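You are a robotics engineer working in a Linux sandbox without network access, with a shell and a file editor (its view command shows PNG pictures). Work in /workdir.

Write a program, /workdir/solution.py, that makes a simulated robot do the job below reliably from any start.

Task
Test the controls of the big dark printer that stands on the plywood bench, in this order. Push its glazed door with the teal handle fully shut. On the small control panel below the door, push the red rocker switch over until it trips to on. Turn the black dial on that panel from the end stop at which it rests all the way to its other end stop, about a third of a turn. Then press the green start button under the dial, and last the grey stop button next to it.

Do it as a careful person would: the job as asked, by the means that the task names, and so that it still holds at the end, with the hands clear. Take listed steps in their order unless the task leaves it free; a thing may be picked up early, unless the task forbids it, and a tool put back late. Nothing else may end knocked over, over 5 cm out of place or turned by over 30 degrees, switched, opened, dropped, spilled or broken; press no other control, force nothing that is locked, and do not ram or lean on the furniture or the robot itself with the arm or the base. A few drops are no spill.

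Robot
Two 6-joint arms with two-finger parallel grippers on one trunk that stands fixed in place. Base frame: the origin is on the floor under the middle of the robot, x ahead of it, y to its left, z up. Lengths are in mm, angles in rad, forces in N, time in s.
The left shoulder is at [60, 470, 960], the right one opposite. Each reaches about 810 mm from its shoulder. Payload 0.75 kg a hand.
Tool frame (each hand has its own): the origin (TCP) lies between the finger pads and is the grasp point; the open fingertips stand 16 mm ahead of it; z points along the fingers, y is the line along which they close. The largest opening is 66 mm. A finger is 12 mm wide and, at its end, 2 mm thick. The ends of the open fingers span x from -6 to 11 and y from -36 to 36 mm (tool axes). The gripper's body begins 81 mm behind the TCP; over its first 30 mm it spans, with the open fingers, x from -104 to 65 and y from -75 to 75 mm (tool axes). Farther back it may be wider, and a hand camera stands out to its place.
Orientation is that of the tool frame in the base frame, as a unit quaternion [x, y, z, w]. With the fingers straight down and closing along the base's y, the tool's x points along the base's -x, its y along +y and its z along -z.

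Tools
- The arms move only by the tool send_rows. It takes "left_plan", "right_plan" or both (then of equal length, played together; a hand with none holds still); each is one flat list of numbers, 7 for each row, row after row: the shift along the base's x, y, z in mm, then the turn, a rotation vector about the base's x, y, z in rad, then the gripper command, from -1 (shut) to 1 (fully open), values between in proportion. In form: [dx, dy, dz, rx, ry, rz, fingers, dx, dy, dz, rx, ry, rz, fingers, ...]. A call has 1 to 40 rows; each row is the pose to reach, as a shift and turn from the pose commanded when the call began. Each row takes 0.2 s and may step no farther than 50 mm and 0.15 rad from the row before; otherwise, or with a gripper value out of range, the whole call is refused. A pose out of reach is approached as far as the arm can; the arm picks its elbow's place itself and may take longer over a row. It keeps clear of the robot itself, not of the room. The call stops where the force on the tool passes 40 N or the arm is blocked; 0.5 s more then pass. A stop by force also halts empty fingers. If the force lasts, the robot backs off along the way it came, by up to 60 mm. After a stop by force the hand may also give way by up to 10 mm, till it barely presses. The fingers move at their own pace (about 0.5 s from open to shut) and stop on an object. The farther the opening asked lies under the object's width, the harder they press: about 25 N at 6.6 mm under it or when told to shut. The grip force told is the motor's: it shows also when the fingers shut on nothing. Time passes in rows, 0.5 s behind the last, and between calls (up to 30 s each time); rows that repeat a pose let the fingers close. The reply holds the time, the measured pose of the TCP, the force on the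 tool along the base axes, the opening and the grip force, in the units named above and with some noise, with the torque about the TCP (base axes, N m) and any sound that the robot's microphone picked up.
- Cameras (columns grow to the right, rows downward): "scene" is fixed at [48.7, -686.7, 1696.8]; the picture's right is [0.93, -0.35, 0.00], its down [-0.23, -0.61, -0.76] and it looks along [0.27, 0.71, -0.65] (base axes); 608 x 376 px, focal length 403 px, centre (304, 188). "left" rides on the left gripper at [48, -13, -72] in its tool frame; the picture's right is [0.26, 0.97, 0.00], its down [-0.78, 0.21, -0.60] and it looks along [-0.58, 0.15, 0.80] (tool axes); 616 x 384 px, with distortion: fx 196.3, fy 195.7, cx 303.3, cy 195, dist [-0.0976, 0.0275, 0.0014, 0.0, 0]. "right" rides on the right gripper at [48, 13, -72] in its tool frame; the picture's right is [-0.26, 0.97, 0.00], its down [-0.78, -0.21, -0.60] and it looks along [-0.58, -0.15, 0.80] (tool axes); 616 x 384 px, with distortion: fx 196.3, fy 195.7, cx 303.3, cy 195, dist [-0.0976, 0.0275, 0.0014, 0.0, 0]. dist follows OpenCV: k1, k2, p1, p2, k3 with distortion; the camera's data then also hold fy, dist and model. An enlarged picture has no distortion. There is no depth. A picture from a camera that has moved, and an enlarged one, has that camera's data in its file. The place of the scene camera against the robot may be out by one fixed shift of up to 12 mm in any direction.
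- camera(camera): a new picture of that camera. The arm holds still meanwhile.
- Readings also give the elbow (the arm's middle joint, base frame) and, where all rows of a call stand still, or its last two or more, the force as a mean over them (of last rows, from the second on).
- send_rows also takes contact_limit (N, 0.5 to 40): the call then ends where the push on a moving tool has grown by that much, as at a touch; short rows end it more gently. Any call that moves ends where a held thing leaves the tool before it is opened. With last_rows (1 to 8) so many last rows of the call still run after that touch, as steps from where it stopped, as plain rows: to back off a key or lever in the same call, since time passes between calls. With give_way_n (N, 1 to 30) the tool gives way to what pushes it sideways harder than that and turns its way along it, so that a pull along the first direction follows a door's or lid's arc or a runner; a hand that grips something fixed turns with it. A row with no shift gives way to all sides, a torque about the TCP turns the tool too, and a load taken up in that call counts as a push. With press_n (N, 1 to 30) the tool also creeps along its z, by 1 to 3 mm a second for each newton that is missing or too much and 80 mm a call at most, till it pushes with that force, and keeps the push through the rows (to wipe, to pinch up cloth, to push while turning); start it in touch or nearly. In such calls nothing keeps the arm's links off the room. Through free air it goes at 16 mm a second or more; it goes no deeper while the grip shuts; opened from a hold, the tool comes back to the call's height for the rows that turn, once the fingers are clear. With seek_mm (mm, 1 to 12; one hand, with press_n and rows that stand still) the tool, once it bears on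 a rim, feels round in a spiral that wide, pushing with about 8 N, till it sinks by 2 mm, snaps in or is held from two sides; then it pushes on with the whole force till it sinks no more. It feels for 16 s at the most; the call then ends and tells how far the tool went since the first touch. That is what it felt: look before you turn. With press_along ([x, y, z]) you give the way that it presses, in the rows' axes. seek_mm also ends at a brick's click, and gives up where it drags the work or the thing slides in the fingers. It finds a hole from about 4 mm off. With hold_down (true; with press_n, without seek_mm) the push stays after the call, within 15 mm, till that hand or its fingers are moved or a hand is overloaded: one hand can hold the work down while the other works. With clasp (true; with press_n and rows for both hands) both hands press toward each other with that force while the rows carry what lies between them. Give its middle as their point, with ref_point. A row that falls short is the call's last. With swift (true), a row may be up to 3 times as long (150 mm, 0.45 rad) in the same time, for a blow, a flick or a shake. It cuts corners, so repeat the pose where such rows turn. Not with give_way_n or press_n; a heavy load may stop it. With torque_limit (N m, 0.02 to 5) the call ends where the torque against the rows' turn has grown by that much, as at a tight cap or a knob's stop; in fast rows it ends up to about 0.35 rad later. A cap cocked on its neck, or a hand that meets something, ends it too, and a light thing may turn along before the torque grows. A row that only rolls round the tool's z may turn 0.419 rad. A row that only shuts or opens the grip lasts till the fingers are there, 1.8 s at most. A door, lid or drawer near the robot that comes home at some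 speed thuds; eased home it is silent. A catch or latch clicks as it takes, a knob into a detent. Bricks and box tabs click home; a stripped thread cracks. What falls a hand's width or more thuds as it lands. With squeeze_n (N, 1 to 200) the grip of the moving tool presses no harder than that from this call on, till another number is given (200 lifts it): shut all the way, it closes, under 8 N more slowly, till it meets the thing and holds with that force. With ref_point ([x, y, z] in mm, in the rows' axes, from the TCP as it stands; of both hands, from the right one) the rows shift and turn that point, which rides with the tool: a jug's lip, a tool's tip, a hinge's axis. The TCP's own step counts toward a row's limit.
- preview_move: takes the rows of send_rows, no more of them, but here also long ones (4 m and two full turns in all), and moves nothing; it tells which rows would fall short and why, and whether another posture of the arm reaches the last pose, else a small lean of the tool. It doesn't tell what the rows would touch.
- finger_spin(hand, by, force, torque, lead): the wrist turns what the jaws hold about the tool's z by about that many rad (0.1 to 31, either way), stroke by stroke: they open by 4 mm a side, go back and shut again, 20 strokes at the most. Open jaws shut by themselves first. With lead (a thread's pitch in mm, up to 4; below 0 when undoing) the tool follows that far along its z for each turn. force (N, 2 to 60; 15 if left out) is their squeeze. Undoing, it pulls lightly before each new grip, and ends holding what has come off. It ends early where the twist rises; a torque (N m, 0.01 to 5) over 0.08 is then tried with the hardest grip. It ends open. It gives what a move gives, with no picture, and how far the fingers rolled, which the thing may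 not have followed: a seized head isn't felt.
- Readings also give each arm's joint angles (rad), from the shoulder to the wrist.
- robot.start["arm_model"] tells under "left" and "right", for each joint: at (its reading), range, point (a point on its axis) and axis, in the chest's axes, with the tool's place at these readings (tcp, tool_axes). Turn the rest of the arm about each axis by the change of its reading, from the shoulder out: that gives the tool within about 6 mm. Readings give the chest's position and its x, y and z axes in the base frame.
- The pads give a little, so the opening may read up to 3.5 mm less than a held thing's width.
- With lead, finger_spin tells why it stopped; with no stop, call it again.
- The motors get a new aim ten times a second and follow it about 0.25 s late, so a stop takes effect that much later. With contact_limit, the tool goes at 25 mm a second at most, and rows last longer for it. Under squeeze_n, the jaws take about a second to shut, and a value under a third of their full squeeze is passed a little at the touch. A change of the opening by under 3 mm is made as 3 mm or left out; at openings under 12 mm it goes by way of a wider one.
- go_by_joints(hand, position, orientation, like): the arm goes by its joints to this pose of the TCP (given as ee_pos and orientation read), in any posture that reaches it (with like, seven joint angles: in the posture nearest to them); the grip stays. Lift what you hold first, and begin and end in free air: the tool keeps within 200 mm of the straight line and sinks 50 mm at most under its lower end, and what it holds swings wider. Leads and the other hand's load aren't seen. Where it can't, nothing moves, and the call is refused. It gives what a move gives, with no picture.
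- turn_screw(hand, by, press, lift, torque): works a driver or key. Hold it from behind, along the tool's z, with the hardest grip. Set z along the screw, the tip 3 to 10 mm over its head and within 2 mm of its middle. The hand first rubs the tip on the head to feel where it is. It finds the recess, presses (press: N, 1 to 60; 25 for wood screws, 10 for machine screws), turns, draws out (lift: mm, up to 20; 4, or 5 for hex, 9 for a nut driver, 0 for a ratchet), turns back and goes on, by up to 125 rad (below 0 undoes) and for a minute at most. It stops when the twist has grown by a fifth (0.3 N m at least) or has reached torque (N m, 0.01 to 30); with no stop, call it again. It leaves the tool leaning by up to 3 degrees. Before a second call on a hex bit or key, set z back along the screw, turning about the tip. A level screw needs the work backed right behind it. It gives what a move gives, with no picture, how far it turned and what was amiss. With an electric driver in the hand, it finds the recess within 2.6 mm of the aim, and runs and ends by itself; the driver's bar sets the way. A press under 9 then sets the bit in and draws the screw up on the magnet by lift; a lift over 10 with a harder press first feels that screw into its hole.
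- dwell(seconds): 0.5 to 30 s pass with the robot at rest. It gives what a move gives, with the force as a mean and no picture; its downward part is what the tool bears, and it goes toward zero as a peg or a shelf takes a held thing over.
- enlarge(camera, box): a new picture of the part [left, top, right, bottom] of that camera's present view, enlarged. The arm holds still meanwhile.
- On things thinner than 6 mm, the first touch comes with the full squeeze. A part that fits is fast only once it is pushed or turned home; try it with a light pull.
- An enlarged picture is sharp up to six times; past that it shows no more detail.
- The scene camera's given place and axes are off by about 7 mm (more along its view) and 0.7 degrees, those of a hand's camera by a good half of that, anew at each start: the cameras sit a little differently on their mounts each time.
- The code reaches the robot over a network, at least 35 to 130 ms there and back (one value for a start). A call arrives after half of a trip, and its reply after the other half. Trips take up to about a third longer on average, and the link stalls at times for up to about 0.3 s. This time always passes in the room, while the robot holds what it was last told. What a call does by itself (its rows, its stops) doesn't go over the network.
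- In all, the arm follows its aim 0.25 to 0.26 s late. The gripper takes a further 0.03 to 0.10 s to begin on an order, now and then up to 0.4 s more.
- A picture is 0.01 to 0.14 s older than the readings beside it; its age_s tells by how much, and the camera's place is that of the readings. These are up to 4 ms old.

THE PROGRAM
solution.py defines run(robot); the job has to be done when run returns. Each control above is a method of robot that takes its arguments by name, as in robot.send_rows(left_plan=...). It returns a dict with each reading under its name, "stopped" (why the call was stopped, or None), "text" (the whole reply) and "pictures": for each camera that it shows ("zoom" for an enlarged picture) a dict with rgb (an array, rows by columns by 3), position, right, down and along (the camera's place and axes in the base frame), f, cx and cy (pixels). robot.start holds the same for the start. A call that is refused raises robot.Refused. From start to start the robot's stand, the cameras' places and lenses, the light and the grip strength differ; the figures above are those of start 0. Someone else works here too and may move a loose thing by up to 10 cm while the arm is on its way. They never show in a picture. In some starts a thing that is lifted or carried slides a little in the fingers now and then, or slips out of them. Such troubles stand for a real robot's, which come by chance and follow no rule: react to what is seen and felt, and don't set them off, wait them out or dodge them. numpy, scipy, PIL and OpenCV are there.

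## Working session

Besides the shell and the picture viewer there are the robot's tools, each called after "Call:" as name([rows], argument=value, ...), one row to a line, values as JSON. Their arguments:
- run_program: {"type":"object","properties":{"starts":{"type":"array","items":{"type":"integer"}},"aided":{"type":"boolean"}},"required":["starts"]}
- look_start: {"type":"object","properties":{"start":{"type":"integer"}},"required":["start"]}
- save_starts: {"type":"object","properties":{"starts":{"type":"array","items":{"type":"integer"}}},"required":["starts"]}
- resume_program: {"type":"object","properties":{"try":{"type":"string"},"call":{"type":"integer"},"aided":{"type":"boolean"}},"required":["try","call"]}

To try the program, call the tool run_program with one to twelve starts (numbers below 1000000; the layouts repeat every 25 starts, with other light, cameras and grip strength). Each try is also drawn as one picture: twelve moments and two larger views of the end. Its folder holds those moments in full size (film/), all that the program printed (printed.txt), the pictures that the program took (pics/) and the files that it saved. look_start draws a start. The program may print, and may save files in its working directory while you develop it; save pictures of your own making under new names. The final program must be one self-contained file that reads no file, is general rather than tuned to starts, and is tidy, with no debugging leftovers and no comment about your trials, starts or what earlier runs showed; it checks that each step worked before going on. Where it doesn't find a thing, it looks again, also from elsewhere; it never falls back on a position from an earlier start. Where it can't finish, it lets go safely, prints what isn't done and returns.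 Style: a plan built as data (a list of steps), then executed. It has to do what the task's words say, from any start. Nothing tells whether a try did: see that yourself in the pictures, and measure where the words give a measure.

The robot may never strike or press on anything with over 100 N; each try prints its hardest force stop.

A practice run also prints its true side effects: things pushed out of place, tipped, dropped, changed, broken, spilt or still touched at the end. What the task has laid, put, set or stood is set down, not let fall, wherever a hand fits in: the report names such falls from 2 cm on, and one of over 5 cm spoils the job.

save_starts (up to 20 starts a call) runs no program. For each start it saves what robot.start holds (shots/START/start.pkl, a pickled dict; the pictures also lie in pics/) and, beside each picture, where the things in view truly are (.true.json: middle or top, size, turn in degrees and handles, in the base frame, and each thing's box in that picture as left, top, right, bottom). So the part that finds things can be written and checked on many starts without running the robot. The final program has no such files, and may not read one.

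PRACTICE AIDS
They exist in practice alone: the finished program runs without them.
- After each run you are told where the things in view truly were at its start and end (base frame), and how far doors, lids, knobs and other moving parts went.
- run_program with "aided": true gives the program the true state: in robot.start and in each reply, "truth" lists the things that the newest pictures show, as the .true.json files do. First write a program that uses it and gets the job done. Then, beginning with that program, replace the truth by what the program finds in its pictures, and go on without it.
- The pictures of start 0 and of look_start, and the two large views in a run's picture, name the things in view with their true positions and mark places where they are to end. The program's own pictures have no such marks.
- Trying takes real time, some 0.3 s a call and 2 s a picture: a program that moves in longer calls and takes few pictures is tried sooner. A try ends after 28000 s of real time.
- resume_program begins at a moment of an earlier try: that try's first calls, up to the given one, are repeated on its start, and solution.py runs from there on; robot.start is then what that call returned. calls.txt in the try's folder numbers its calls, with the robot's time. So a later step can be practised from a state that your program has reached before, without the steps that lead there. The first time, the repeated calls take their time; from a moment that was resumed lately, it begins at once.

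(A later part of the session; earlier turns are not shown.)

```bash
cd /workdir && ls && cat vis.py
```

```text
base.py
body.py
debug.txt
fitroll.py
ident.py
kin.py
meas.py
meas2.py
mont.py
mot.py
mot_old.py
pics
runs
shim.py
shots
show.py
solution.py
start0
t1.py
tab.py
v
vis.py
vis_old.py
from dataclasses import dataclass
from itertools import product

import cv2
import numpy as np
from scipy.optimize import least_squares
from scipy.spatial.transform import Rotation

# The control panel. Its frame: origin on its face under the middle of the dial,
# axes to the right, up the face and out of it. Lengths in mm, angles in degrees.
PANEL_TILT = 16.0
PANEL_CORNERS = np.array(list(product((-128.0, 26.0), (-42.0, 26.0), (0.0,))))
LABELS = np.array([      # middle (right, up), width and height of the printed words
    (-112.6, 12.1, 18.5, 3.6),   # POWER
    (-15.3, 12.4, 13.0, 3.6),    # GEAR
    (0.1, 17.0, 14.0, 2.6),      # HEAT
    (14.5, 12.3, 10.5, 3.2),     # KNOB
    (-9.8, -33.2, 16.0, 3.0),    # START
    (10.2, -33.2, 15.0, 3.0)])   # STOP
ROCKER = np.array([-112.0, -11.7, 0.0])     # its pivot
ROCKER_MARKS = np.array([                   # I and O: up and out from the pivot, width, height
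    (7.4, 8.1, 2.0, 6.5),
    (-5.6, 8.2, 5.0, 6.5)])
ROCKER_THROW = 12.0
DIAL_HEIGHT, DIAL_RADIUS, DIAL_THROW, POINTER_RADIUS = 18.0, 10.5, 60.0, 5.8
BUTTONS = {"start": np.array([-10.5, -24.4, 4.5]), "stop": np.array([10.5, -24.4, 4.5])}


def unit(v):
    return v / np.linalg.norm(v, axis=-1, keepdims=True)


def turn(axis, degrees):
    return Rotation.from_euler(axis, degrees, degrees=True).as_matrix()


def panel_axes(yaw):
    """The panel's axes in the base frame, for a level printer turned by yaw."""
    return turn("ZY", [yaw, PANEL_TILT]) @ np.array([[0, 0, -1.0], [-1, 0, 0], [0, 1, 0]])


class View:
    """A picture with its camera's data."""

    def __init__(self, picture):
        self.rgb = np.asarray(picture["rgb"])
        self.position = np.asarray(picture["position"], float)
        axes = np.column_stack([picture[k] for k in ("right", "down", "along")])
        self.axes = Rotation.from_matrix(axes).as_matrix()
        self.matrix = np.array([[picture["f"], 0, picture["cx"] - 0.5],
                                [0, picture.get("fy", picture["f"]), picture["cy"] - 0.5],
                                [0, 0, 1]])
        self.dist = np.asarray(picture.get("dist", np.zeros(5)), float)

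    def rays(self, pixels):
        """Unit directions through these pixels, in the camera's axes."""
        pixels = np.asarray(pixels, float).reshape(-1, 1, 2)
        flat = cv2.undistortPoints(pixels, self.matrix, self.dist)[:, 0]
        return unit(np.c_[flat, np.ones(len(flat))])

    def pixels(self, points):
        """Where points, given in the camera's axes, fall in the picture."""
        points = np.asarray(points, float).reshape(-1, 3)
        return cv2.projectPoints(points, np.zeros(3), np.zeros(3), self.matrix, self.dist)[0][:, 0]

    def patches(self, colour, least):
        """The pixels of each patch of a colour, the largest first."""
        r, g, b = cv2.GaussianBlur(self.rgb.astype(np.float32), (0, 0), 0.8).transpose(2, 0, 1)
        mask = {"red": (r > 1.7 * g + 8) & (r > 1.5 * b + 8),
                "green": (g > 1.25 * r + 5) & (g > 1.1 * b + 3),
                "teal": (g > 1.3 * r + 20) & (b > 1.15 * r + 12) & (g > 0.95 * b)}[colour]
        count, index, stats, _ = cv2.connectedComponentsWithStats(mask.astype(np.uint8))
        order = sorted(range(1, count), key=lambda i: -stats[i, cv2.CC_STAT_AREA])
        return [np.argwhere(index == i)[:, ::-1] for i in order if stats[i, cv2.CC_STAT_AREA] >= least]


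@dataclass
class Sighting:
    """The panel as one picture shows it."""
    origin: np.ndarray      # in the camera's axes
    axes: np.ndarray        # in the camera's axes
    rocker: float = 0.0     # positive is on
    dial: float = 0.0       # clockwise from the top

    def to_camera(self, points):
        return self.origin + points @ self.axes.T

    def marks(self):
        """The middles of the white marks on the panel: words, rocker marks, pointer."""
        words = np.c_[LABELS[:, :2], np.zeros(len(LABELS))]
        rocker = ROCKER + np.c_[np.zeros(2), ROCKER_MARKS[:, :2]] @ turn("x", -self.rocker).T
        pointer = turn("z", -self.dial) @ [0, POINTER_RADIUS, DIAL_HEIGHT]
        return np.vstack([words, rocker, pointer])


def white_strokes(view, seen, centre, reach):
    """Thin white strokes on the plane through centre, flattened; also each cell's place."""
    cell = 0.25
    right, up = np.meshgrid(*(np.arange(-r - 3, r + 3 + cell, cell) for r in reach))
    offsets = np.dstack([right, up, np.zeros_like(up)])
    where = view.pixels(seen.to_camera(centre + offsets)).reshape(*up.shape, 2).astype(np.float32)
    flat = cv2.remap(view.rgb.min(axis=2).astype(np.float32), where, None, cv2.INTER_LINEAR)
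    flat = cv2.GaussianBlur(flat, (0, 0), 0.8)
    return cv2.morphologyEx(flat, cv2.MORPH_TOPHAT, np.ones((13, 13))), offsets


def weigh(strokes, window):
    """Weights that pick the mark out of a window, or None where it holds no mark."""
    peak = np.percentile(strokes[window], 98)
    return np.clip(strokes - 0.3 * peak, 0, None) * window if peak > 18 else None


def find_mark(view, seen, centre, size, slack):
    """The middle of the white mark of this size within slack of centre, or None."""
    strokes, offsets = white_strokes(view, seen, centre, size / 2 + slack)
    fit = cv2.blur(strokes, tuple(int(4 * s) | 1 for s in size))
    fit[np.any(np.abs(offsets[..., :2]) > slack, axis=2)] = -1
    best = offsets[np.unravel_index(fit.argmax(), fit.shape)]
    weights = weigh(strokes, np.all(np.abs(offsets - best)[..., :2] <= size / 2 + 0.7, axis=2))
    return None if weights is None else centre + np.average(offsets, axis=(0, 1), weights=weights)


def find_pointer(view, seen):
    """The middle and the angle of the dial's white pointer, or (None, None)."""
    centre = np.array([0, 0, DIAL_HEIGHT])
    strokes, offsets = white_strokes(view, seen, centre, (DIAL_RADIUS, DIAL_RADIUS))
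    fit = cv2.GaussianBlur(strokes, (0, 0), 5) * (np.linalg.norm(offsets, axis=2) < DIAL_RADIUS - 2)
    best = np.unravel_index(fit.argmax(), fit.shape)
    weights = weigh(strokes, np.linalg.norm(offsets - offsets[best], axis=2) < 7)
    if weights is None or weights[best] == 0:
        return None, None
    index = cv2.connectedComponents((weights > 0).astype(np.uint8))[1]
    bar = index == index[best]
    middle = np.average(offsets[bar], axis=0, weights=weights[bar])
    along = np.linalg.eigh(np.cov(offsets[bar].T, aweights=weights[bar]))[1][:, -1]
    along *= np.sign(along @ middle)
    return centre + middle, np.degrees(np.arctan2(along[0], along[1]))


def fit_panel(view, guess):
    """Refine a guess on the panel's white marks. None unless nearly all are where they belong."""
    sizes = np.vstack([LABELS[:, 2:], ROCKER_MARKS[:, 2:]])
    seen = guess
    for slack in (4.0, 2.5, 1.5):
        found = [find_mark(view, seen, centre, size, slack) for centre, size in zip(seen.marks(), sizes)]
        pointer, dial = find_pointer(view, seen)
        found.append(pointer)
        used = np.array([point is not None for point in found])
        if used.sum() < len(used) - 2:
            return None
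        rays = unit(seen.to_camera(np.array([point for point in found if point is not None])))

        def varied(x):
            axes = Rotation.from_rotvec(x[3:6], degrees=True).as_matrix() @ guess.axes
            return Sighting(x[:3], axes, x[6], dial or 0.0)

        def misses(x):
            points = varied(x).to_camera(varied(x).marks()[used])
            return np.cross(points, rays)

        start = np.r_[seen.origin, Rotation.from_matrix(seen.axes @ guess.axes.T).as_rotvec(degrees=True), seen.rocker]
        x = least_squares(lambda x: np.r_[misses(x).ravel(), 0.03 * x[3:6], 0.002 * x[6]], start,
                          loss="cauchy", f_scale=slack / 5).x
        seen = varied(x)
    good = np.zeros(len(used), bool)
    good[used] = np.linalg.norm(misses(x), axis=1) < 0.8
    DBG.update(miss=np.linalg.norm(misses(x), axis=1), used=used, rays=rays, good=good)
    return seen if good.sum() >= len(good) - 2 and good[-3] and good[-1] else None


def colour_guesses(view, axes):
    """Places of the panel that would put the rocker on a red patch and the start button on a green one."""
    spots = np.array([ROCKER + (0, 0, 6), BUTTONS["start"]]) @ axes.T
    for red, green in product(view.patches("red", 12)[:4], view.patches("green", 6)[:4]):
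        rays = view.rays([red.mean(axis=0), green.mean(axis=0)])
        span = spots[1] - spots[0]
        ranges = np.linalg.lstsq(np.c_[-rays[0], rays[1]], span, rcond=None)[0]
        joined = ranges[1] * rays[1] - ranges[0] * rays[0]
        if ranges.min() > 60 and ranges.max() < 900 and np.linalg.norm(joined - span) < 25:
            lined_up = Rotation.align_vectors(joined, span)[0].as_matrix() @ axes
            ranges *= np.linalg.norm(span) / np.linalg.norm(joined)
            yield Sighting(ranges[1] * rays[1] - lined_up @ BUTTONS["start"], lined_up)
```

```bash
cd /workdir && cat mot.py && cat shim.py
```

```text
# The printer's door, in the printer's frame: origin as the panel's, x into the printer, z up.
HINGE = np.array([18.0, 350.0, 269.0])      # on the hinge line, at the height of the handle
HANDLE = np.array([-25.0, -405.5, 0.0])     # middle of the handle's bar from there, door shut
HANDLE_LENGTH = 122.0
PUSH_SPOT = np.array([0.0, -355.0, 0.0])    # on the pane beside the handle

# The left hand, in its tool frame.
FINGERTIP = np.array([3.5, 0.0, 16.0])      # middle of the shut fingers' end
ROLL_POINT = np.array([0.5, 0.0, 16.0])     # between the fingers' ends, on the wrist's axis
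TIP_HALF_WIDTH = 4.9
FULL_OPENING = 66.0
FACING = np.array([[0, 1, 0], [1, 0, 0], [0, 0, -1.0]])     # tool axes square to the panel, in its frame

# Poses near the robot, clear of the door's swing. Views are position, pitch and yaw.
STAGING = np.array([180.0, 330.0, 1170.0])
FLOOR_VIEWS = [((230, 290, 1070), 48, 0), ((220, 230, 1070), 55, -10),
               ((230, 330, 1070), 55, 10), ((220, 160, 1070), 62, -10)]
PANEL_VIEWS = [((215, 170, 1040), 25, -5), ((215, 90, 1040), 25, -10), ((215, 270, 1040), 25, 0)]
SLAB_X, SLAB_Z = 350.0, 990.0   # the hand clears the robot's own slab ahead of this x or over this z

# Where the fingertips go, in the panel's frame.
ROCKER_SPOT = np.array([-112.0, -1.5, 10.5])    # on its I half
DIAL_SPOT = np.array([0.0, 0.0, 8.0])           # round the dial, higher than the buttons
VIEW_LEVEL = -16.0                              # from here down the shut fingers hide no mark
TRAVEL_HEIGHT = 80.0
DIAL_OPENING = 35.0
OVERTURN = 20.0                                 # makes up for the pads' slip on the dial

ATTEMPTS = 3


class Failed(Exception):
    """An attempt at a step went wrong."""


def pointing(pitch, yaw):
    """Tool axes with the fingers pointing ahead, dipped by pitch, and the camera on top."""
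    return turn("ZY", [yaw, pitch]) @ np.array([[0, 0, 1.0], [0, -1, 0], [1, 0, 0]])


def spun(spin, axes):
    return Rotation.from_rotvec(spin).as_matrix() @ axes


def spin_between(start, end):
    return Rotation.from_matrix(end @ start.T).as_rotvec()


class Hand:
    """The left arm with its gripper and camera.

    The joints' friction makes the tool trail its command: by lag when it goes forward,
    and by lag + slack when it goes back. Each is a shift and a turn.
    """

    def __init__(self, robot):
        self.robot = robot
        self.opening = FULL_OPENING
        self.clicks = 0
        self.read(robot.start)
        self.aim, self.aim_axes = self.position, self.axes
        self.lag, self.slack = np.zeros((2, 3)), np.zeros((2, 3))
        self.wide = View(robot.start["pictures"]["left"])
        self.camera_place = (self.wide.position - self.position) @ self.axes
        self.camera_axes = self.axes.T @ self.wide.axes

    def read(self, reply):
        self.position = np.array(reply["left_ee_pos"])
        self.axes = Rotation.from_quat(reply["left_orientation"]).as_matrix()
        self.force = np.array(reply["left_ft_force"])
        self.width = reply["left_grip_width"]
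        self.stopped = reply["stopped"]
        self.clicks += "click" in str(reply.get("heard", ""))

    def send(self, shifts, spins, **limits):
        """Play rows, given as shifts and turns from the pose now commanded."""
        fingers = np.full(len(shifts), 2 * self.opening / FULL_OPENING - 1)
        self.read(self.robot.send_rows(left_plan=np.c_[shifts, spins, fingers].ravel().tolist(), **limits))
        if self.stopped:
            self.aim, self.aim_axes = self.position, self.axes
        else:
            self.aim, self.aim_axes = self.aim + shifts[-1], spun(spins[-1], self.aim_axes)

    def shift(self, shift, spin=(0, 0, 0), stride=20.0, swing=0.1, **limits):
        rows = max(np.linalg.norm(shift) / stride, np.linalg.norm(spin) / swing, 1)
        rows = min(int(np.ceil(rows)), 39)
        parts = np.minimum(np.arange(1, rows + 2) / rows, 1)
        self.send(np.outer(parts, shift), np.outer(parts, spin), **limits)

    def move(self, position, axes, slack=0.0):
        """Go straight to a pose through free air, allowing for this share of the slack."""
        shift, spin = self.lag + slack * self.slack
        self.shift(position + shift - self.aim, spin_between(self.aim_axes, spun(spin, axes)))
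        if self.stopped:
            raise Failed(f"the hand met something on its way ({self.stopped})")

    def trail(self):
        return np.array([self.aim - self.position, spin_between(self.axes, self.aim_axes)])

    def advance(self, position, axes):
        """Move forward to a pose and learn the lag from how far it was missed."""
        self.move(position, axes)
        self.lag += 0.7 * (self.trail() - self.lag)

    def retreat(self, distance):
        """Take up the slack, which ends any push, and draw the fingers straight back."""
        position, axes = self.position, self.axes
        self.move(position, axes, slack=1)
        self.move(position - distance * axes[:, 2], axes, slack=1)

    def grip(self, opening):
        self.opening = opening
        self.send(np.zeros((4, 3)), np.zeros((4, 3)))

    def push(self, step, steps, clicks):
        """Press on in small steps till the count of clicks has grown, then press home."""
        for _ in range(steps):
            if self.clicks > clicks or self.stopped:
                break
            # Close under the force stop, much of which is friction, one longer stroke has to do it.
            self.shift(step * (5 if np.linalg.norm(self.force) > 36 else 1))
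        for _ in range(3):
            if self.stopped or np.linalg.norm(self.force) > 34:
                break
            self.shift(step)
        return self.clicks > clicks

    def look(self, points=None):
        """An undistorted picture: the whole field, or enlarged around points in the camera's axes."""
        size = np.array(self.wide.rgb.shape[1::-1])
        low, high = np.array([0.15, 0.0]) * size, np.array([0.85, 0.7]) * size
        if points is not None:
            pixels = self.wide.pixels(points)
            low, high = np.clip(pixels.min(axis=0), 0, size - 40), np.clip(pixels.max(axis=0), 40, size)
        box = [int(v) for v in (*low, *high)]
        return View(self.robot.enlarge(camera="left", box=box)["pictures"]["zoom"])

    def to_camera(self, points):
        return (points - self.camera_place) @ self.camera_axes


def camera_from_fingertips(view, hand):
    """Where the camera is in the tool frame, from the upper corners of both open fingertips, or None."""
    grey = cv2.GaussianBlur(view.rgb.mean(axis=2).astype(np.uint8), (0, 0), 0.8)
    grid = np.dstack(np.indices(grey.shape)[::-1])
    corners, found = [], []
    for side in (-1, 1):
        corner = FINGERTIP + (TIP_HALF_WIDTH, side * hand.width / 2, 0)
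        middle, over, inside = view.pixels(hand.to_camera(corner + [(0, 0, 0), (1, 0, 0), (0, -side, 0)]))
        near = np.linalg.norm(grid - middle, axis=2) < 0.17 * view.matrix[0, 0]
        level = cv2.threshold(grey[near], 0, 1, cv2.THRESH_OTSU)[0]
        dark = cv2.morphologyEx(np.uint8(near & (grey <= level)), cv2.MORPH_OPEN, np.ones((3, 3)))
        if not dark.any():
            return None
        index = cv2.connectedComponents(dark)[1]
        finger = grid[index == np.bincount(index[index > 0]).argmax()]
        corners.append(corner)
        found.append(finger[(finger @ (unit(over - middle) + unit(inside - middle))).argmax()])
    rays = view.rays(found) @ hand.camera_axes.T
    fit = least_squares(lambda place: np.cross(corners - place, rays).ravel(), hand.camera_place)
    DBG.update(fingers=(fit.x, np.abs(fit.fun).max(), found))
    return fit.x if np.abs(fit.fun).max() < 0.8 and np.linalg.norm(fit.x - hand.camera_place) < 18 else None


class Job:
    """What is known of the printer, and the steps. Each step raises Failed unless it worked."""

    def __init__(self, robot):
        self.hand = Hand(robot)
        self.seen = None        # latest sighting of the panel
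        self.yaw = 0.0          # of the printer
        self.origin = None      # of the panel, where the arm's readings put it
        self.lean = np.eye(3)   # turns the tool's axes as read into its true axes
        self.track = []         # the TCP at each close look: as seen, as read
        self.dial_stop = None   # the end stop to which the dial is to go

    def panel(self):
        return panel_axes(self.yaw)

    def camera(self):
        """The hand camera's place and true axes."""
        axes = self.lean @ self.hand.axes
        return self.hand.position + axes @ self.hand.camera_place, axes @ self.hand.camera_axes

    def expected(self):
        place, axes = self.camera()
        return Sighting((self.origin - place) @ axes, axes.T @ self.panel(), self.seen.rocker, self.seen.dial)

    def adopt(self, seen):
        """Tie the panel to the arm's readings. Close looks give its yaw from the way the hand has gone."""
        hand = self.hand
        self.seen = seen
        in_tool = hand.camera_axes @ seen.axes
        tcp = -(hand.camera_place + hand.camera_axes @ seen.origin) @ in_tool
        right = hand.axes @ in_tool[:, 0]
        self.yaw = np.degrees(np.arctan2(right[0], -right[1]))
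        if tcp[2] < 2 * TRAVEL_HEIGHT:
            self.track.append((panel_axes(0) @ tcp, hand.position))
            true, read = ((p - p.mean(axis=0))[:, :2] @ (1, 1j) for p in map(np.array, zip(*self.track)))
            self.yaw = np.degrees(np.angle(np.vdot(true, read) + 200 * np.exp(1j * np.radians(self.yaw))))
        self.lean = self.panel() @ (hand.axes @ in_tool).T
        self.origin = hand.position - self.panel() @ tcp

    def sight(self, guess):
        """Enlarge the place where the panel should be and measure it there."""
        middle = PANEL_CORNERS.mean(axis=0)
        view = self.hand.look(guess.to_camera(middle + (PANEL_CORNERS - middle) * (1 + guess.origin[2] / 1500)))
        for start, side in product((guess, *colour_guesses(view, guess.axes)), (1, -1)):
            start.rocker = side * np.copysign(ROCKER_THROW, guess.rocker)
            seen = fit_panel(view, start)
            if seen:
                self.adopt(seen)
                return True
        return False

    def locate(self):
        """Measure the panel where it is expected, or else search the whole field for it."""
        if self.seen and self.sight(self.expected()):
            return True
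        view = self.hand.look()
        return any(self.sight(guess) for guess in colour_guesses(view, view.axes.T @ self.panel()))

    def on_door(self, point, angle):
        return self.origin + turn("z", self.yaw) @ (HINGE + turn("z", -angle) @ point)

    def door_angle(self):
        """How far the door stands open, from its teal handle, or None."""
        view = self.hand.look()
        place, axes = self.camera()
        for patch in view.patches("teal", 150)[:3]:
            rays = view.rays(patch) @ axes.T
            rays /= np.linalg.norm(rays[:, :2], axis=1, keepdims=True)
            low, high = np.percentile(rays[:, 2], (0.3, 99.7))
            middle = np.median(rays[np.abs(rays[:, 2] - (low + high) / 2) < (high - low) / 4], axis=0)
            handle = place + np.r_[middle[:2], (low + high) / 2] * HANDLE_LENGTH / (high - low)
            angles = np.arange(-6, 50, 0.25)
            misses = [np.linalg.norm(self.on_door(HANDLE, a) - handle) for a in angles]
            DBG.update(handle=(handle, len(patch), angles[np.argmin(misses)], min(misses)))
            if min(misses) < 35:
                return angles[np.argmin(misses)]
        return None

    def over(self, spot, height, roll=0.0, point=FINGERTIP):
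        """The pose that puts a point of the hand at this height over a spot of the panel."""
        axes = self.panel() @ FACING @ turn("z", roll)
        return self.origin + self.panel() @ (*spot[:2], height) - axes @ point, self.lean.T @ axes

    def survey(self, across):
        """Measure the panel from close by, if possible at this place across it."""
        for spot in ((across, VIEW_LEVEL), (-40, VIEW_LEVEL), (-75, VIEW_LEVEL - 8)):
            self.hand.move(*self.over(spot, TRAVEL_HEIGHT), slack=1)
            self.hand.advance(*self.over(spot, TRAVEL_HEIGHT - 18))
            if self.locate():
                return
        raise Failed("the panel was not recognised from close by")

    def descend(self, spot, gap, roll=0.0, point=FINGERTIP):
        """Close in on a spot in shrinking steps, till the gap is left."""
        self.hand.move(*self.over(spot, TRAVEL_HEIGHT, roll, point), slack=1)
        for height in (48, 32, 20, 11, 5, 0):
            self.hand.advance(*self.over(spot, spot[2] + gap + height, roll, point))

    def poke(self, spot):
        """Press a spot of the panel with the shut fingers and come away. True if it clicked."""
        self.descend(spot, 4)
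        clicked = self.hand.push(-self.panel()[:, 2], 18, self.hand.clicks)
        self.hand.retreat(50)
        return clicked

    def measure_fingers(self):
        hand = self.hand
        hand.move(STAGING, hand.axes)
        hand.move(STAGING, pointing(90, 90))
        around = FINGERTIP + np.array(list(product((-15, 20), (-46, 46), (0,))))
        places = []
        for position, pitch, yaw in FLOOR_VIEWS:
            hand.move(np.array(position), pointing(pitch, yaw))
            place = camera_from_fingertips(hand.look(hand.to_camera(around)), hand)
            if place is not None:
                for other in places:
                    if np.linalg.norm(place - other) < 1.5:
                        hand.camera_place = (place + other) / 2
                        return
                places.append(place)
        raise Failed("no two pictures agreed on them")

    def find_panel(self):
        for position, pitch, yaw in PANEL_VIEWS:
            self.hand.move(np.array(position), pointing(pitch, yaw))
            if self.locate():
                return
        raise Failed("it is not in view")

    def shut_door(self):
        hand = self.hand
        for aside, yaw in ((130, -15), (180, -25), (90, -5)):
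            hand.move(self.on_door(HANDLE, 0) * (0, 1, 1) + (190, aside, 30), pointing(0, yaw))
            angle = self.door_angle()
            if angle is not None:
                break
        else:
            raise Failed("its handle was not found")
        hand.opening = 0
        axes = pointing(10, self.yaw - angle / 2)
        arc = np.array([self.on_door(PUSH_SPOT, a) - axes @ FINGERTIP for a in np.linspace(angle + 9, 4.5, 28)])
        hand.move(arc[0], self.lean.T @ axes)
        clicks = hand.clicks
        hand.send(arc - arc[0], np.zeros_like(arc))
        # Slanting toward the hinge, the arm swings instead of stretching, with far less friction.
        clicked = hand.push(2.5 * turn("z", self.yaw + 30)[:, 0], 34, clicks)
        hand.retreat(60)
        if not clicked:
            raise Failed("its catch did not click")

    def face_panel(self):
        hand = self.hand
        spot = (0, VIEW_LEVEL)
        position, axes = self.over(spot, TRAVEL_HEIGHT)
        hand.move(position + (0, 0, 170), axes)
        hand.move(position, axes)
        if not self.locate():
            self.survey(-40)
        for height in (65, 52, 40):
            hand.advance(*self.over(spot, height))
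        forward = hand.trail()
        hand.move(*self.over(spot, TRAVEL_HEIGHT + 5))
        hand.slack = hand.trail() - forward

    def switch_on(self):
        self.survey(ROCKER_SPOT[0])
        self.poke(ROCKER_SPOT)
        self.survey(DIAL_SPOT[0])
        if self.seen.rocker < ROCKER_THROW / 3:
            raise Failed("the rocker has not tripped")

    def turn_dial(self):
        hand = self.hand
        self.dial_stop = self.dial_stop or -np.copysign(DIAL_THROW, self.seen.dial)
        sweep = self.dial_stop - self.seen.dial + np.copysign(OVERTURN, self.dial_stop)
        hand.opening = DIAL_OPENING
        self.descend(DIAL_SPOT, 0, -sweep / 2, ROLL_POINT)
        hand.move(hand.position, hand.axes, slack=0.5)
        hand.grip(0)
        if abs(hand.width - 2 * DIAL_RADIUS) < 4:
            hand.shift((0, 0, 0), hand.axes[:, 2] * np.radians(sweep), swing=0.065, torque_limit=0.3)
        hand.grip(DIAL_OPENING)
        hand.retreat(50)
        hand.opening = 0
        self.survey(DIAL_SPOT[0])
        if abs(self.seen.dial - self.dial_stop) > 3:
            raise Failed("its pointer is short of the end stop")

    def press(self, button):
        self.survey(BUTTONS[button][0])
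        if not self.poke(BUTTONS[button]):
            raise Failed("it did not click")

    def check(self):
        self.survey(DIAL_SPOT[0])
        if self.seen.rocker < ROCKER_THROW / 3 or abs(self.seen.dial - self.dial_stop) > 4:
            raise Failed("one of them has moved")

    def let_go(self):
        """Come free of the printer, as far as the robot's slab allows."""
        hand = self.hand
        if hand.opening == 0 and hand.width > DIAL_RADIUS:
            hand.grip(DIAL_OPENING)
        if hand.position[0] > SLAB_X:
            hand.retreat(min(hand.position[0] - SLAB_X, 60))

    def withdraw(self):
        hand = self.hand
        self.let_go()
        x, y, z = hand.position
        hand.move(np.array([x, y, max(z, SLAB_Z)]), hand.axes)
        hand.move(np.array([min(x, 260), y, max(z, SLAB_Z)]), hand.axes)


PLAN = [
    ("find the fingertips in the hand camera", Job.measure_fingers),
    ("find the control panel", Job.find_panel),
    ("push the door shut", Job.shut_door),
    ("go down to the panel", Job.face_panel),
    ("switch the power on", Job.switch_on),
    ("turn the dial to its other end stop", Job.turn_dial),
    ("press the start button", Job.press, "start"),
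    ("press the stop button", Job.press, "stop"),
    ("check that switch and dial have stayed", Job.check),
    ("take the hand away", Job.withdraw),
]


def tried(name, action, *arguments):
    """Make one attempt at an action. True if it worked."""
    try:
        action(*arguments)
    except Failed as reason:
        print(f"Could not {name}: {reason}.")
        return False
    return True


def run(robot):
    job = Job(robot)
    for number, (name, action, *arguments) in enumerate(PLAN):
        for _ in range(ATTEMPTS):
            if tried(name, action, job, *arguments):
                break
            tried("let go", job.let_go)
        else:
            tried("take the hand away", job.withdraw)
            print("Not done:", "; ".join(step[0] for step in PLAN[number:]))
            return
    print("All steps are done.")


import pickle as _pickle
DBG = {}
np.set_printoptions(precision=2, suppress=True, linewidth=200)
_J = []
_print = print
_out = open('debug.txt', 'w')
def print(*a): _print(*a, file=_out)
class Spy:
    def __init__(s, robot):
        s._r = robot; s.start = robot.start; s.Refused = robot.Refused; s.log = []; s.last = robot.start; s.n = 0
    def __getattr__(s, name):
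        def call(**k):
            r = getattr(s._r, name)(**k); s.n += 1
            if 'left_ee_pos' in r:
                s.last = r
                tip = ''
                if _J and _J[0].origin is not None:
                    j = _J[0]; ax = j.lean @ Rotation.from_quat(r['left_orientation']).as_matrix()
                    t = (np.array(r['left_ee_pos']) + ax @ FINGERTIP - j.origin) @ j.panel()
                    if t[2] < 125 and t[1] < 60: tip = 'x %.0f tip %s Fp %s Tz %.2f' % (r['left_ee_pos'][0], t.round(1), (np.array(r['left_ft_force']) @ j.panel()).round(1), np.array(r['left_torque']) @ ax[:, 2])
                print('  #%d' % s.n, 't', r['time'], tip or 'p %s F %s' % (r['left_ee_pos'], r['left_ft_force']), 'w', r['left_grip_width'], r['left_grip_force'], 'j6', r['left_joint angles'][6], r.get('heard', ''), (r['stopped'] or '')[:110])
            elif r.get('pictures'):
                s.log.append([s.n, {k: v for k, v in s.last.items() if k.startswith('left_')}, r['pictures'], r.get('truth'), None])
                if r.get('truth'):
                    print('  #%d' % s.n, 'truth', {t['name'][14:]: t['now'] for t in r['truth'] if t['name'].startswith('bench printer') and 'now' in t and ('door' in t['name'] or 'butt' in t['name'] or 'dial' in t['name'] or 'switch' in t['name'])})
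            return r
        return call
def _after(owner, name, fn):
    old = getattr(owner, name) if not isinstance(owner, dict) else owner[name]
    def new(*a, **k):
        r = old(*a, **k); fn(r, *a); return r
    if isinstance(owner, dict): owner[name] = new
    else: setattr(owner, name, new)
def _seen(r, j, seen):
    j.hand.robot.log[-1][4] = (seen.origin, seen.axes, seen.rocker, seen.dial, DBG['used'], DBG['good'], DBG['rays'])
    print('SEEN yaw %.2f' % j.yaw, 'origin', j.origin, 'lean', Rotation.from_matrix(j.lean).as_rotvec(degrees=True), 'rocker %.1f dial %.1f' % (seen.rocker, seen.dial))
_after(Job, '__init__', lambda r, j, *a: _J.append(j))
_after(Job, 'adopt', _seen)
_after(Job, 'door_angle', lambda r, *a: print('HANDLE', DBG.pop('handle', None)))
_after(Hand, 'push', lambda r, *a: print('PUSH', r))
_after(globals(), 'camera_from_fingertips', lambda r, *a: print('FINGERS', DBG.pop('fingers', None)))
_after(globals(), 'fit_panel', lambda r, *a: print('  fit', r is not None, DBG.pop('miss', None), ''.join(str(int(u)) for u in DBG.get('used', []))))
def _named(name, f):
    def g(*a):
        print('STEP', name); r = f(*a); h = a[0].hand; print('STEP done; lag', h.lag[0] @ a[0].panel(), np.degrees(h.lag[1]), 'slack', h.slack[0] @ a[0].panel(), np.degrees(h.slack[1])); return r
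    return g
PLAN = [(s[0], _named(s[0], s[1]), *s[2:]) for s in PLAN]
_run = run
def run(robot):
    spy = Spy(robot)
    try:
        _run(spy)
    finally:
        _pickle.dump(spy.log, open('log.pkl', 'wb'))
        _out.close(); _print(''.join(l for l in open('debug.txt') if l.startswith(('Could', 'Not done', 'All'))))
```

```bash
cd /workdir && ls runs | tail -20; ls runs/$(ls runs | tail -1); cat tab.py; python tab.py | head -45
```

```text
002_start1
004_start1
005_start0
006_start0
007_start1
008_start1
009_start1
010_start2
010_start35
011_start1
011_start2
012_start2
013_start2
013_start22
013_start23
013_start27
014_start0
014_start1
014_start2
calls.txt
debug.txt
film
film.png
log.pkl
pics
printed.txt
solution.py
import json,pickle,glob,numpy as np,sys
def truth(i):
    T={}
    for c in ('scene','left','right'):
        for t in json.load(open(f'shots/{i}/pics/000_{c}.true.json'))['things']:
            T.setdefault(t['name'],t)
    return T
if __name__=='__main__':
  names=set()
  for i in range(40):
    T=truth(i); names|=set(T)
    s=pickle.load(open(f'shots/{i}/start.pkl','rb'))
    d=T.get('bench printer door'); k=T.get('bench printer file dial')
    print(i,'door',d and (d['handles'][0],d['pivot'],d['now']),'dial',k and (k['pivot'],k['axis'],k['now']),'L',s['left_ee_pos'],'R',s['right_ee_pos'],'cam',s['pictures']['scene']['position'],s['pictures']['scene']['f'],s['chest position'][2])
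  print(names)
0 door ([334.0, 97.0, 1113.0], [528.0, 454.0, 868.0], 25.0) dial ([510.0, 104.0, 844.0], [0.96, 0.0, -0.28], -60.0) L [202.6, 700.2, 1212.9] R [300.4, -470.1, 1158.7] cam [  48.7 -686.7 1696.8] 402.9 959.9
1 door ([284.0, 47.0, 1113.0], [478.0, 404.0, 868.0], 25.0) dial ([460.0, 54.0, 844.0], [0.96, 0.0, -0.28], -60.0) L [300.3, 469.6, 1157.8] R [300.3, -469.4, 1158.8] cam [ 100.7 -690.3 1664.3] 409.2 959.9
2 door ([384.0, -3.0, 1113.0], [578.0, 354.0, 868.0], 25.0) dial ([560.0, 4.0, 844.0], [0.96, 0.0, -0.28], -60.0) L [300.3, 470.2, 1158.2] R [300.7, -470.3, 1158.4] cam [ 234.2 -739.6 2098.5] 516.5 960.1
3 door ([334.0, 97.0, 1113.0], [528.0, 454.0, 868.0], 25.0) dial ([510.0, 104.0, 844.0], [0.96, 0.0, -0.28], -60.0) L [202.6, 700.6, 1213.8] R [300.4, -470.2, 1159.0] cam [ 122.9 -712.1 2184.7] 516.5 960.1
4 door ([284.0, 47.0, 1113.0], [478.0, 404.0, 868.0], 25.0) dial ([460.0, 54.0, 844.0], [0.96, 0.0, -0.28], -60.0) L [300.5, 469.6, 1158.2] R [300.5, -469.8, 1158.1] cam [ 154.5 -556.4 1804.8] 516.5 960.0
5 door ([334.0, -3.0, 1113.0], [528.0, 354.0, 868.0], 25.0) dial ([510.0, 4.0, 844.0], [0.96, 0.0, -0.28], -60.0) L [300.6, 470.0, 1158.1] R [300.4, -470.1, 1158.3] cam [  79.  -629.5 1701.6] 413.5 960.1
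6 door ([334.0, 97.0, 1113.0], [528.0, 454.0, 868.0], 25.0) dial ([510.0, 104.0, 844.0], [0.96, 0.0, -0.28], -60.0) L [300.3, 469.9, 1158.5] R [300.5, -470.3, 1158.5] cam [ 179.8 -618.9 1740.8] 516.5 960.0
7 door ([284.0, 47.0, 1113.0], [478.0, 404.0, 868.0], 25.0) dial ([460.0, 54.0, 844.0], [0.96, 0.0, -0.28], -60.0) L [300.1, 470.1, 1158.1] R [300.3, -469.4, 1158.3] cam [-133.9 -868.9 1917.7] 516.5 959.8
8 door ([334.0, -3.0, 1113.0], [528.0, 354.0, 868.0], 25.0) dial ([510.0, 4.0, 844.0], [0.96, 0.0, -0.28], -60.0) L [300.1, 470.2, 1158.2] R [300.3, -470.0, 1158.3] cam [  46.3 -654.  1667.6] 427.7 960.0
9 door ([334.0, 97.0, 1113.0], [528.0, 454.0, 868.0], 25.0) dial ([510.0, 104.0, 844.0], [0.96, 0.0, -0.28], -60.0) L [270.8, 228.5, 1219.6] R [300.3, -469.6, 1158.7] cam [ 348.4 -773.7 1681.5] 516.5 960.3
10 door ([284.0, 47.0, 1113.0], [478.0, 404.0, 868.0], 25.0) dial ([460.0, 54.0, 844.0], [0.96, 0.0, -0.28], -60.0) L [300.5, 470.3, 1157.5] R [300.6, -470.3, 1158.0] cam [ 100.1 -560.2 1789.7] 516.5 960.1
11 door ([334.0, 47.0, 1113.0], [528.0, 404.0, 868.0], 25.0) dial ([510.0, 54.0, 844.0], [0.96, 0.0, -0.28], -60.0) L [300.4, 470.0, 1157.9] R [300.1, -470.2, 1158.4] cam [ 361.  -673.  1694.8] 516.5 960.0
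12 door ([334.0, 97.0, 1113.0], [528.0, 454.0, 868.0], 25.0) dial ([510.0, 104.0, 844.0], [0.96, 0.0, -0.28], -60.0) L [283.9, 212.4, 1220.2] R [300.6, -469.9, 1158.7] cam [  253.8 -1946.4  2183.6] 516.5 960.0
13 door ([284.0, 47.0, 1113.0], [478.0, 404.0, 868.0], 25.0) dial ([460.0, 54.0, 844.0], [0.96, 0.0, -0.28], -60.0) L [300.4, 470.2, 1157.7] R [300.5, -470.2, 1158.2] cam [ -42.1 -548.  1755.4] 445.8 960.2
14 door ([334.0, 47.0, 1113.0], [528.0, 404.0, 868.0], 25.0) dial ([510.0, 54.0, 844.0], [0.96, 0.0, -0.28], -60.0) L [227.9, 683.3, 1212.8] R [300.8, -469.8, 1158.7] cam [-104.4 -702.5 1574. ] 516.5 960.0
15 door ([284.0, 47.0, 1113.0], [478.0, 404.0, 868.0], 25.0) dial ([460.0, 54.0, 844.0], [0.96, 0.0, -0.28], -60.0) L [300.2, 469.9, 1158.1] R [300.9, -470.5, 1158.6] cam [  94.3 -650.5 1705. ] 400.1 960.0
16 door ([334.0, 47.0, 1113.0], [528.0, 404.0, 868.0], 25.0) dial ([510.0, 54.0, 844.0], [0.96, 0.0, -0.28], -60.0) L [287.9, 207.3, 1219.4] R [300.3, -470.5, 1158.6] cam [  66.6 -646.7 1760.5] 423.5 959.9
17 door ([284.0, 47.0, 1113.0], [478.0, 404.0, 868.0], 25.0) dial ([460.0, 54.0, 844.0], [0.96, 0.0, -0.28], -60.0) L [300.4, 470.3, 1158.0] R [300.2, -470.1, 1158.1] cam [ 273.8 -714.9 1645.7] 516.5 959.9
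18 door ([334.0, 47.0, 1113.0], [528.0, 404.0, 868.0], 25.0) dial ([510.0, 54.0, 844.0], [0.96, 0.0, -0.28], -60.0) L [300.1, 470.2, 1158.0] R [300.5, -470.4, 1158.6] cam [ -19.  -643.5 1642.3] 445.9 960.1
19 door ([284.0, -3.0, 1113.0], [478.0, 354.0, 868.0], 25.0) dial ([460.0, 4.0, 844.0], [0.96, 0.0, -0.28], -60.0) L [300.4, 470.4, 1158.4] R [300.4, -470.1, 1158.2] cam [  34.1 -637.  1701.5] 435.9 960.2
20 door ([284.0, -3.0, 1113.0], [478.0, 354.0, 868.0], 25.0) dial ([460.0, 4.0, 844.0], [0.96, 0.0, -0.28], -60.0) L [300.6, 469.7, 1158.2] R [300.4, -470.2, 1158.0] cam [ 104.3 -657.7 1698.7] 417.5 960.2
21 door ([334.0, -3.0, 1113.0], [528.0, 354.0, 868.0], 25.0) dial ([510.0, 4.0, 844.0], [0.96, 0.0, -0.28], -60.0) L [300.0, 470.0, 1158.0] R [300.9, -469.8, 1158.8] cam [  49.8 -519.6 1791.8] 410.4 959.8
22 door ([384.0, -3.0, 1113.0], [578.0, 354.0, 868.0], 25.0) dial ([560.0, 4.0, 844.0], [0.96, 0.0, -0.28], -60.0) L [300.4, 470.1, 1158.2] R [300.2, -470.3, 1158.3] cam [ 155.3 -508.7 1816.1] 516.5 959.9
23 door ([384.0, -3.0, 1113.0], [578.0, 354.0, 868.0], 25.0) dial ([560.0, 4.0, 844.0], [0.96, 0.0, -0.28], -60.0) L [300.1, 470.0, 1158.0] R [300.8, -469.8, 1158.4] cam [ -71.2 -759.7 2003.8] 516.5 960.2
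24 door ([334.0, -3.0, 1113.0], [528.0, 354.0, 868.0], 25.0) dial ([510.0, 4.0, 844.0], [0.96, 0.0, -0.28], -60.0) L [300.3, 470.1, 1158.4] R [300.4, -470.4, 1158.0] cam [ 100.3 -857.  1984.1] 516.5 960.2
25 door ([334.0, 97.0, 1113.0], [528.0, 454.0, 868.0], 25.0) dial ([510.0, 104.0, 844.0], [0.96, 0.0, -0.28], -60.0) L [283.4, 213.3, 1220.0] R [300.2, -470.1, 1158.5] cam [-158.3 -905.1 1923.4] 516.5 959.9
26 door ([284.0, 47.0, 1113.0], [478.0, 404.0, 868.0], 25.0) dial ([460.0, 54.0, 844.0], [0.96, 0.0, -0.28], -60.0) L [300.1, 469.7, 1158.0] R [300.3, -469.5, 1158.6] cam [ 154.5 -528.1 1825.5] 516.5 959.8
27 door ([384.0, -3.0, 1113.0], [578.0, 354.0, 868.0], 25.0) dial ([560.0, 4.0, 844.0], [0.96, 0.0, -0.28], -60.0) L [300.3, 470.1, 1158.5] R [300.9, -470.2, 1158.3] cam [ 145.7 -563.2 1770.6] 516.5 960.0
28 door ([334.0, 97.0, 1113.0], [528.0, 454.0, 868.0], 25.0) dial ([510.0, 104.0, 844.0], [0.96, 0.0, -0.28], -60.0) L [300.3, 470.3, 1158.1] R [300.2, -470.4, 1158.8] cam [ 313.3 -720.  1632.7] 516.5 960.1
29 door ([284.0, 47.0, 1113.0], [478.0, 404.0, 868.0], 25.0) dial ([460.0, 54.0, 844.0], [0.96, 0.0, -0.28], -60.0) L [300.4, 469.7, 1158.2] R [300.2, -469.7, 1158.3] cam [  69.4 -493.8 1834.3] 516.5 960.0
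30 door ([334.0, -3.0, 1113.0], [528.0, 354.0, 868.0], 25.0) dial ([510.0, 4.0, 844.0], [0.96, 0.0, -0.28], -60.0) L [300.7, 470.4, 1158.2] R [300.4, -469.9, 1158.0] cam [  82.  -691.3 2114.3] 516.5 960.0
31 door ([334.0, 97.0, 1113.0], [528.0, 454.0, 868.0], 25.0) dial ([510.0, 104.0, 844.0], [0.96, 0.0, -0.28], -60.0) L [202.5, 700.2, 1213.6] R [300.6, -470.0, 1158.7] cam [ 203.9 -537.8 1889. ] 516.5 960.0
32 door ([284.0, 47.0, 1113.0], [478.0, 404.0, 868.0], 25.0) dial ([460.0, 54.0, 844.0], [0.96, 0.0, -0.28], -60.0) L [300.4, 470.2, 1158.3] R [300.4, -469.5, 1158.3] cam [ -62.2 -706.2 1572. ] 511.9 960.1
33 door ([334.0, -3.0, 1113.0], [528.0, 354.0, 868.0], 25.0) dial ([510.0, 4.0, 844.0], [0.96, 0.0, -0.28], -60.0) L [300.0, 470.3, 1158.2] R [300.3, -470.0, 1158.6] cam [  42.3 -613.7 1708.8] 419.0 959.9
34 door ([334.0, 97.0, 1113.0], [528.0, 454.0, 868.0], 25.0) dial ([510.0, 104.0, 844.0], [0.96, 0.0, -0.28], -60.0) L [300.5, 469.9, 1158.1] R [300.2, -469.5, 1159.1] cam [ 181.1 -592.8 1767.6] 516.5 960.0
35 door ([284.0, 47.0, 1113.0], [478.0, 404.0, 868.0], 25.0) dial ([460.0, 54.0, 844.0], [0.96, 0.0, -0.28], -60.0) L [238.0, 166.4, 1218.5] R [300.8, -470.3, 1158.1] cam [  -8.3 -587.8 1792.6] 447.6 960.0
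36 door ([334.0, 47.0, 1113.0], [528.0, 404.0, 868.0], 25.0) dial ([510.0, 54.0, 844.0], [0.96, 0.0, -0.28], -60.0) L [300.4, 470.2, 1157.9] R [300.2, -470.3, 1158.2] cam [ 166.  -601.7 1756.7] 516.5 960.0
37 door ([334.0, 97.0, 1113.0], [528.0, 454.0, 868.0], 25.0) dial ([510.0, 104.0, 844.0], [0.96, 0.0, -0.28], -60.0) L [303.4, 288.6, 1220.2] R [300.5, -470.0, 1158.5] cam [ 185.4 -720.2 1696.4] 403.7 960.1
38 door ([284.0, 47.0, 1113.0], [478.0, 404.0, 868.0], 25.0) dial ([460.0, 54.0, 844.0], [0.96, 0.0, -0.28], -60.0) L [300.4, 470.0, 1157.8] R [300.5, -470.2, 1158.3] cam [  12.3 -706.7 1611.4] 458.4 960.2
39 door ([334.0, 47.0, 1113.0], [528.0, 404.0, 868.0], 25.0) dial ([510.0, 54.0, 844.0], [0.96, 0.0, -0.28], -60.0) L [300.5, 470.3, 1158.5] R [300.8, -469.6, 1158.3] cam [  34.  -470.1 1819. ] 516.5 959.8
{'bench printer power switch', 'bench printer gantry', 'printer two gantry', 'printer two print head', 'bench printer stop button', 'lower left cabinet door', 'bench printer file dial', 'bench printer print head', 'bench printer door', 'printer two door', 'printer two heated bed', 'bench printer start button'}
```

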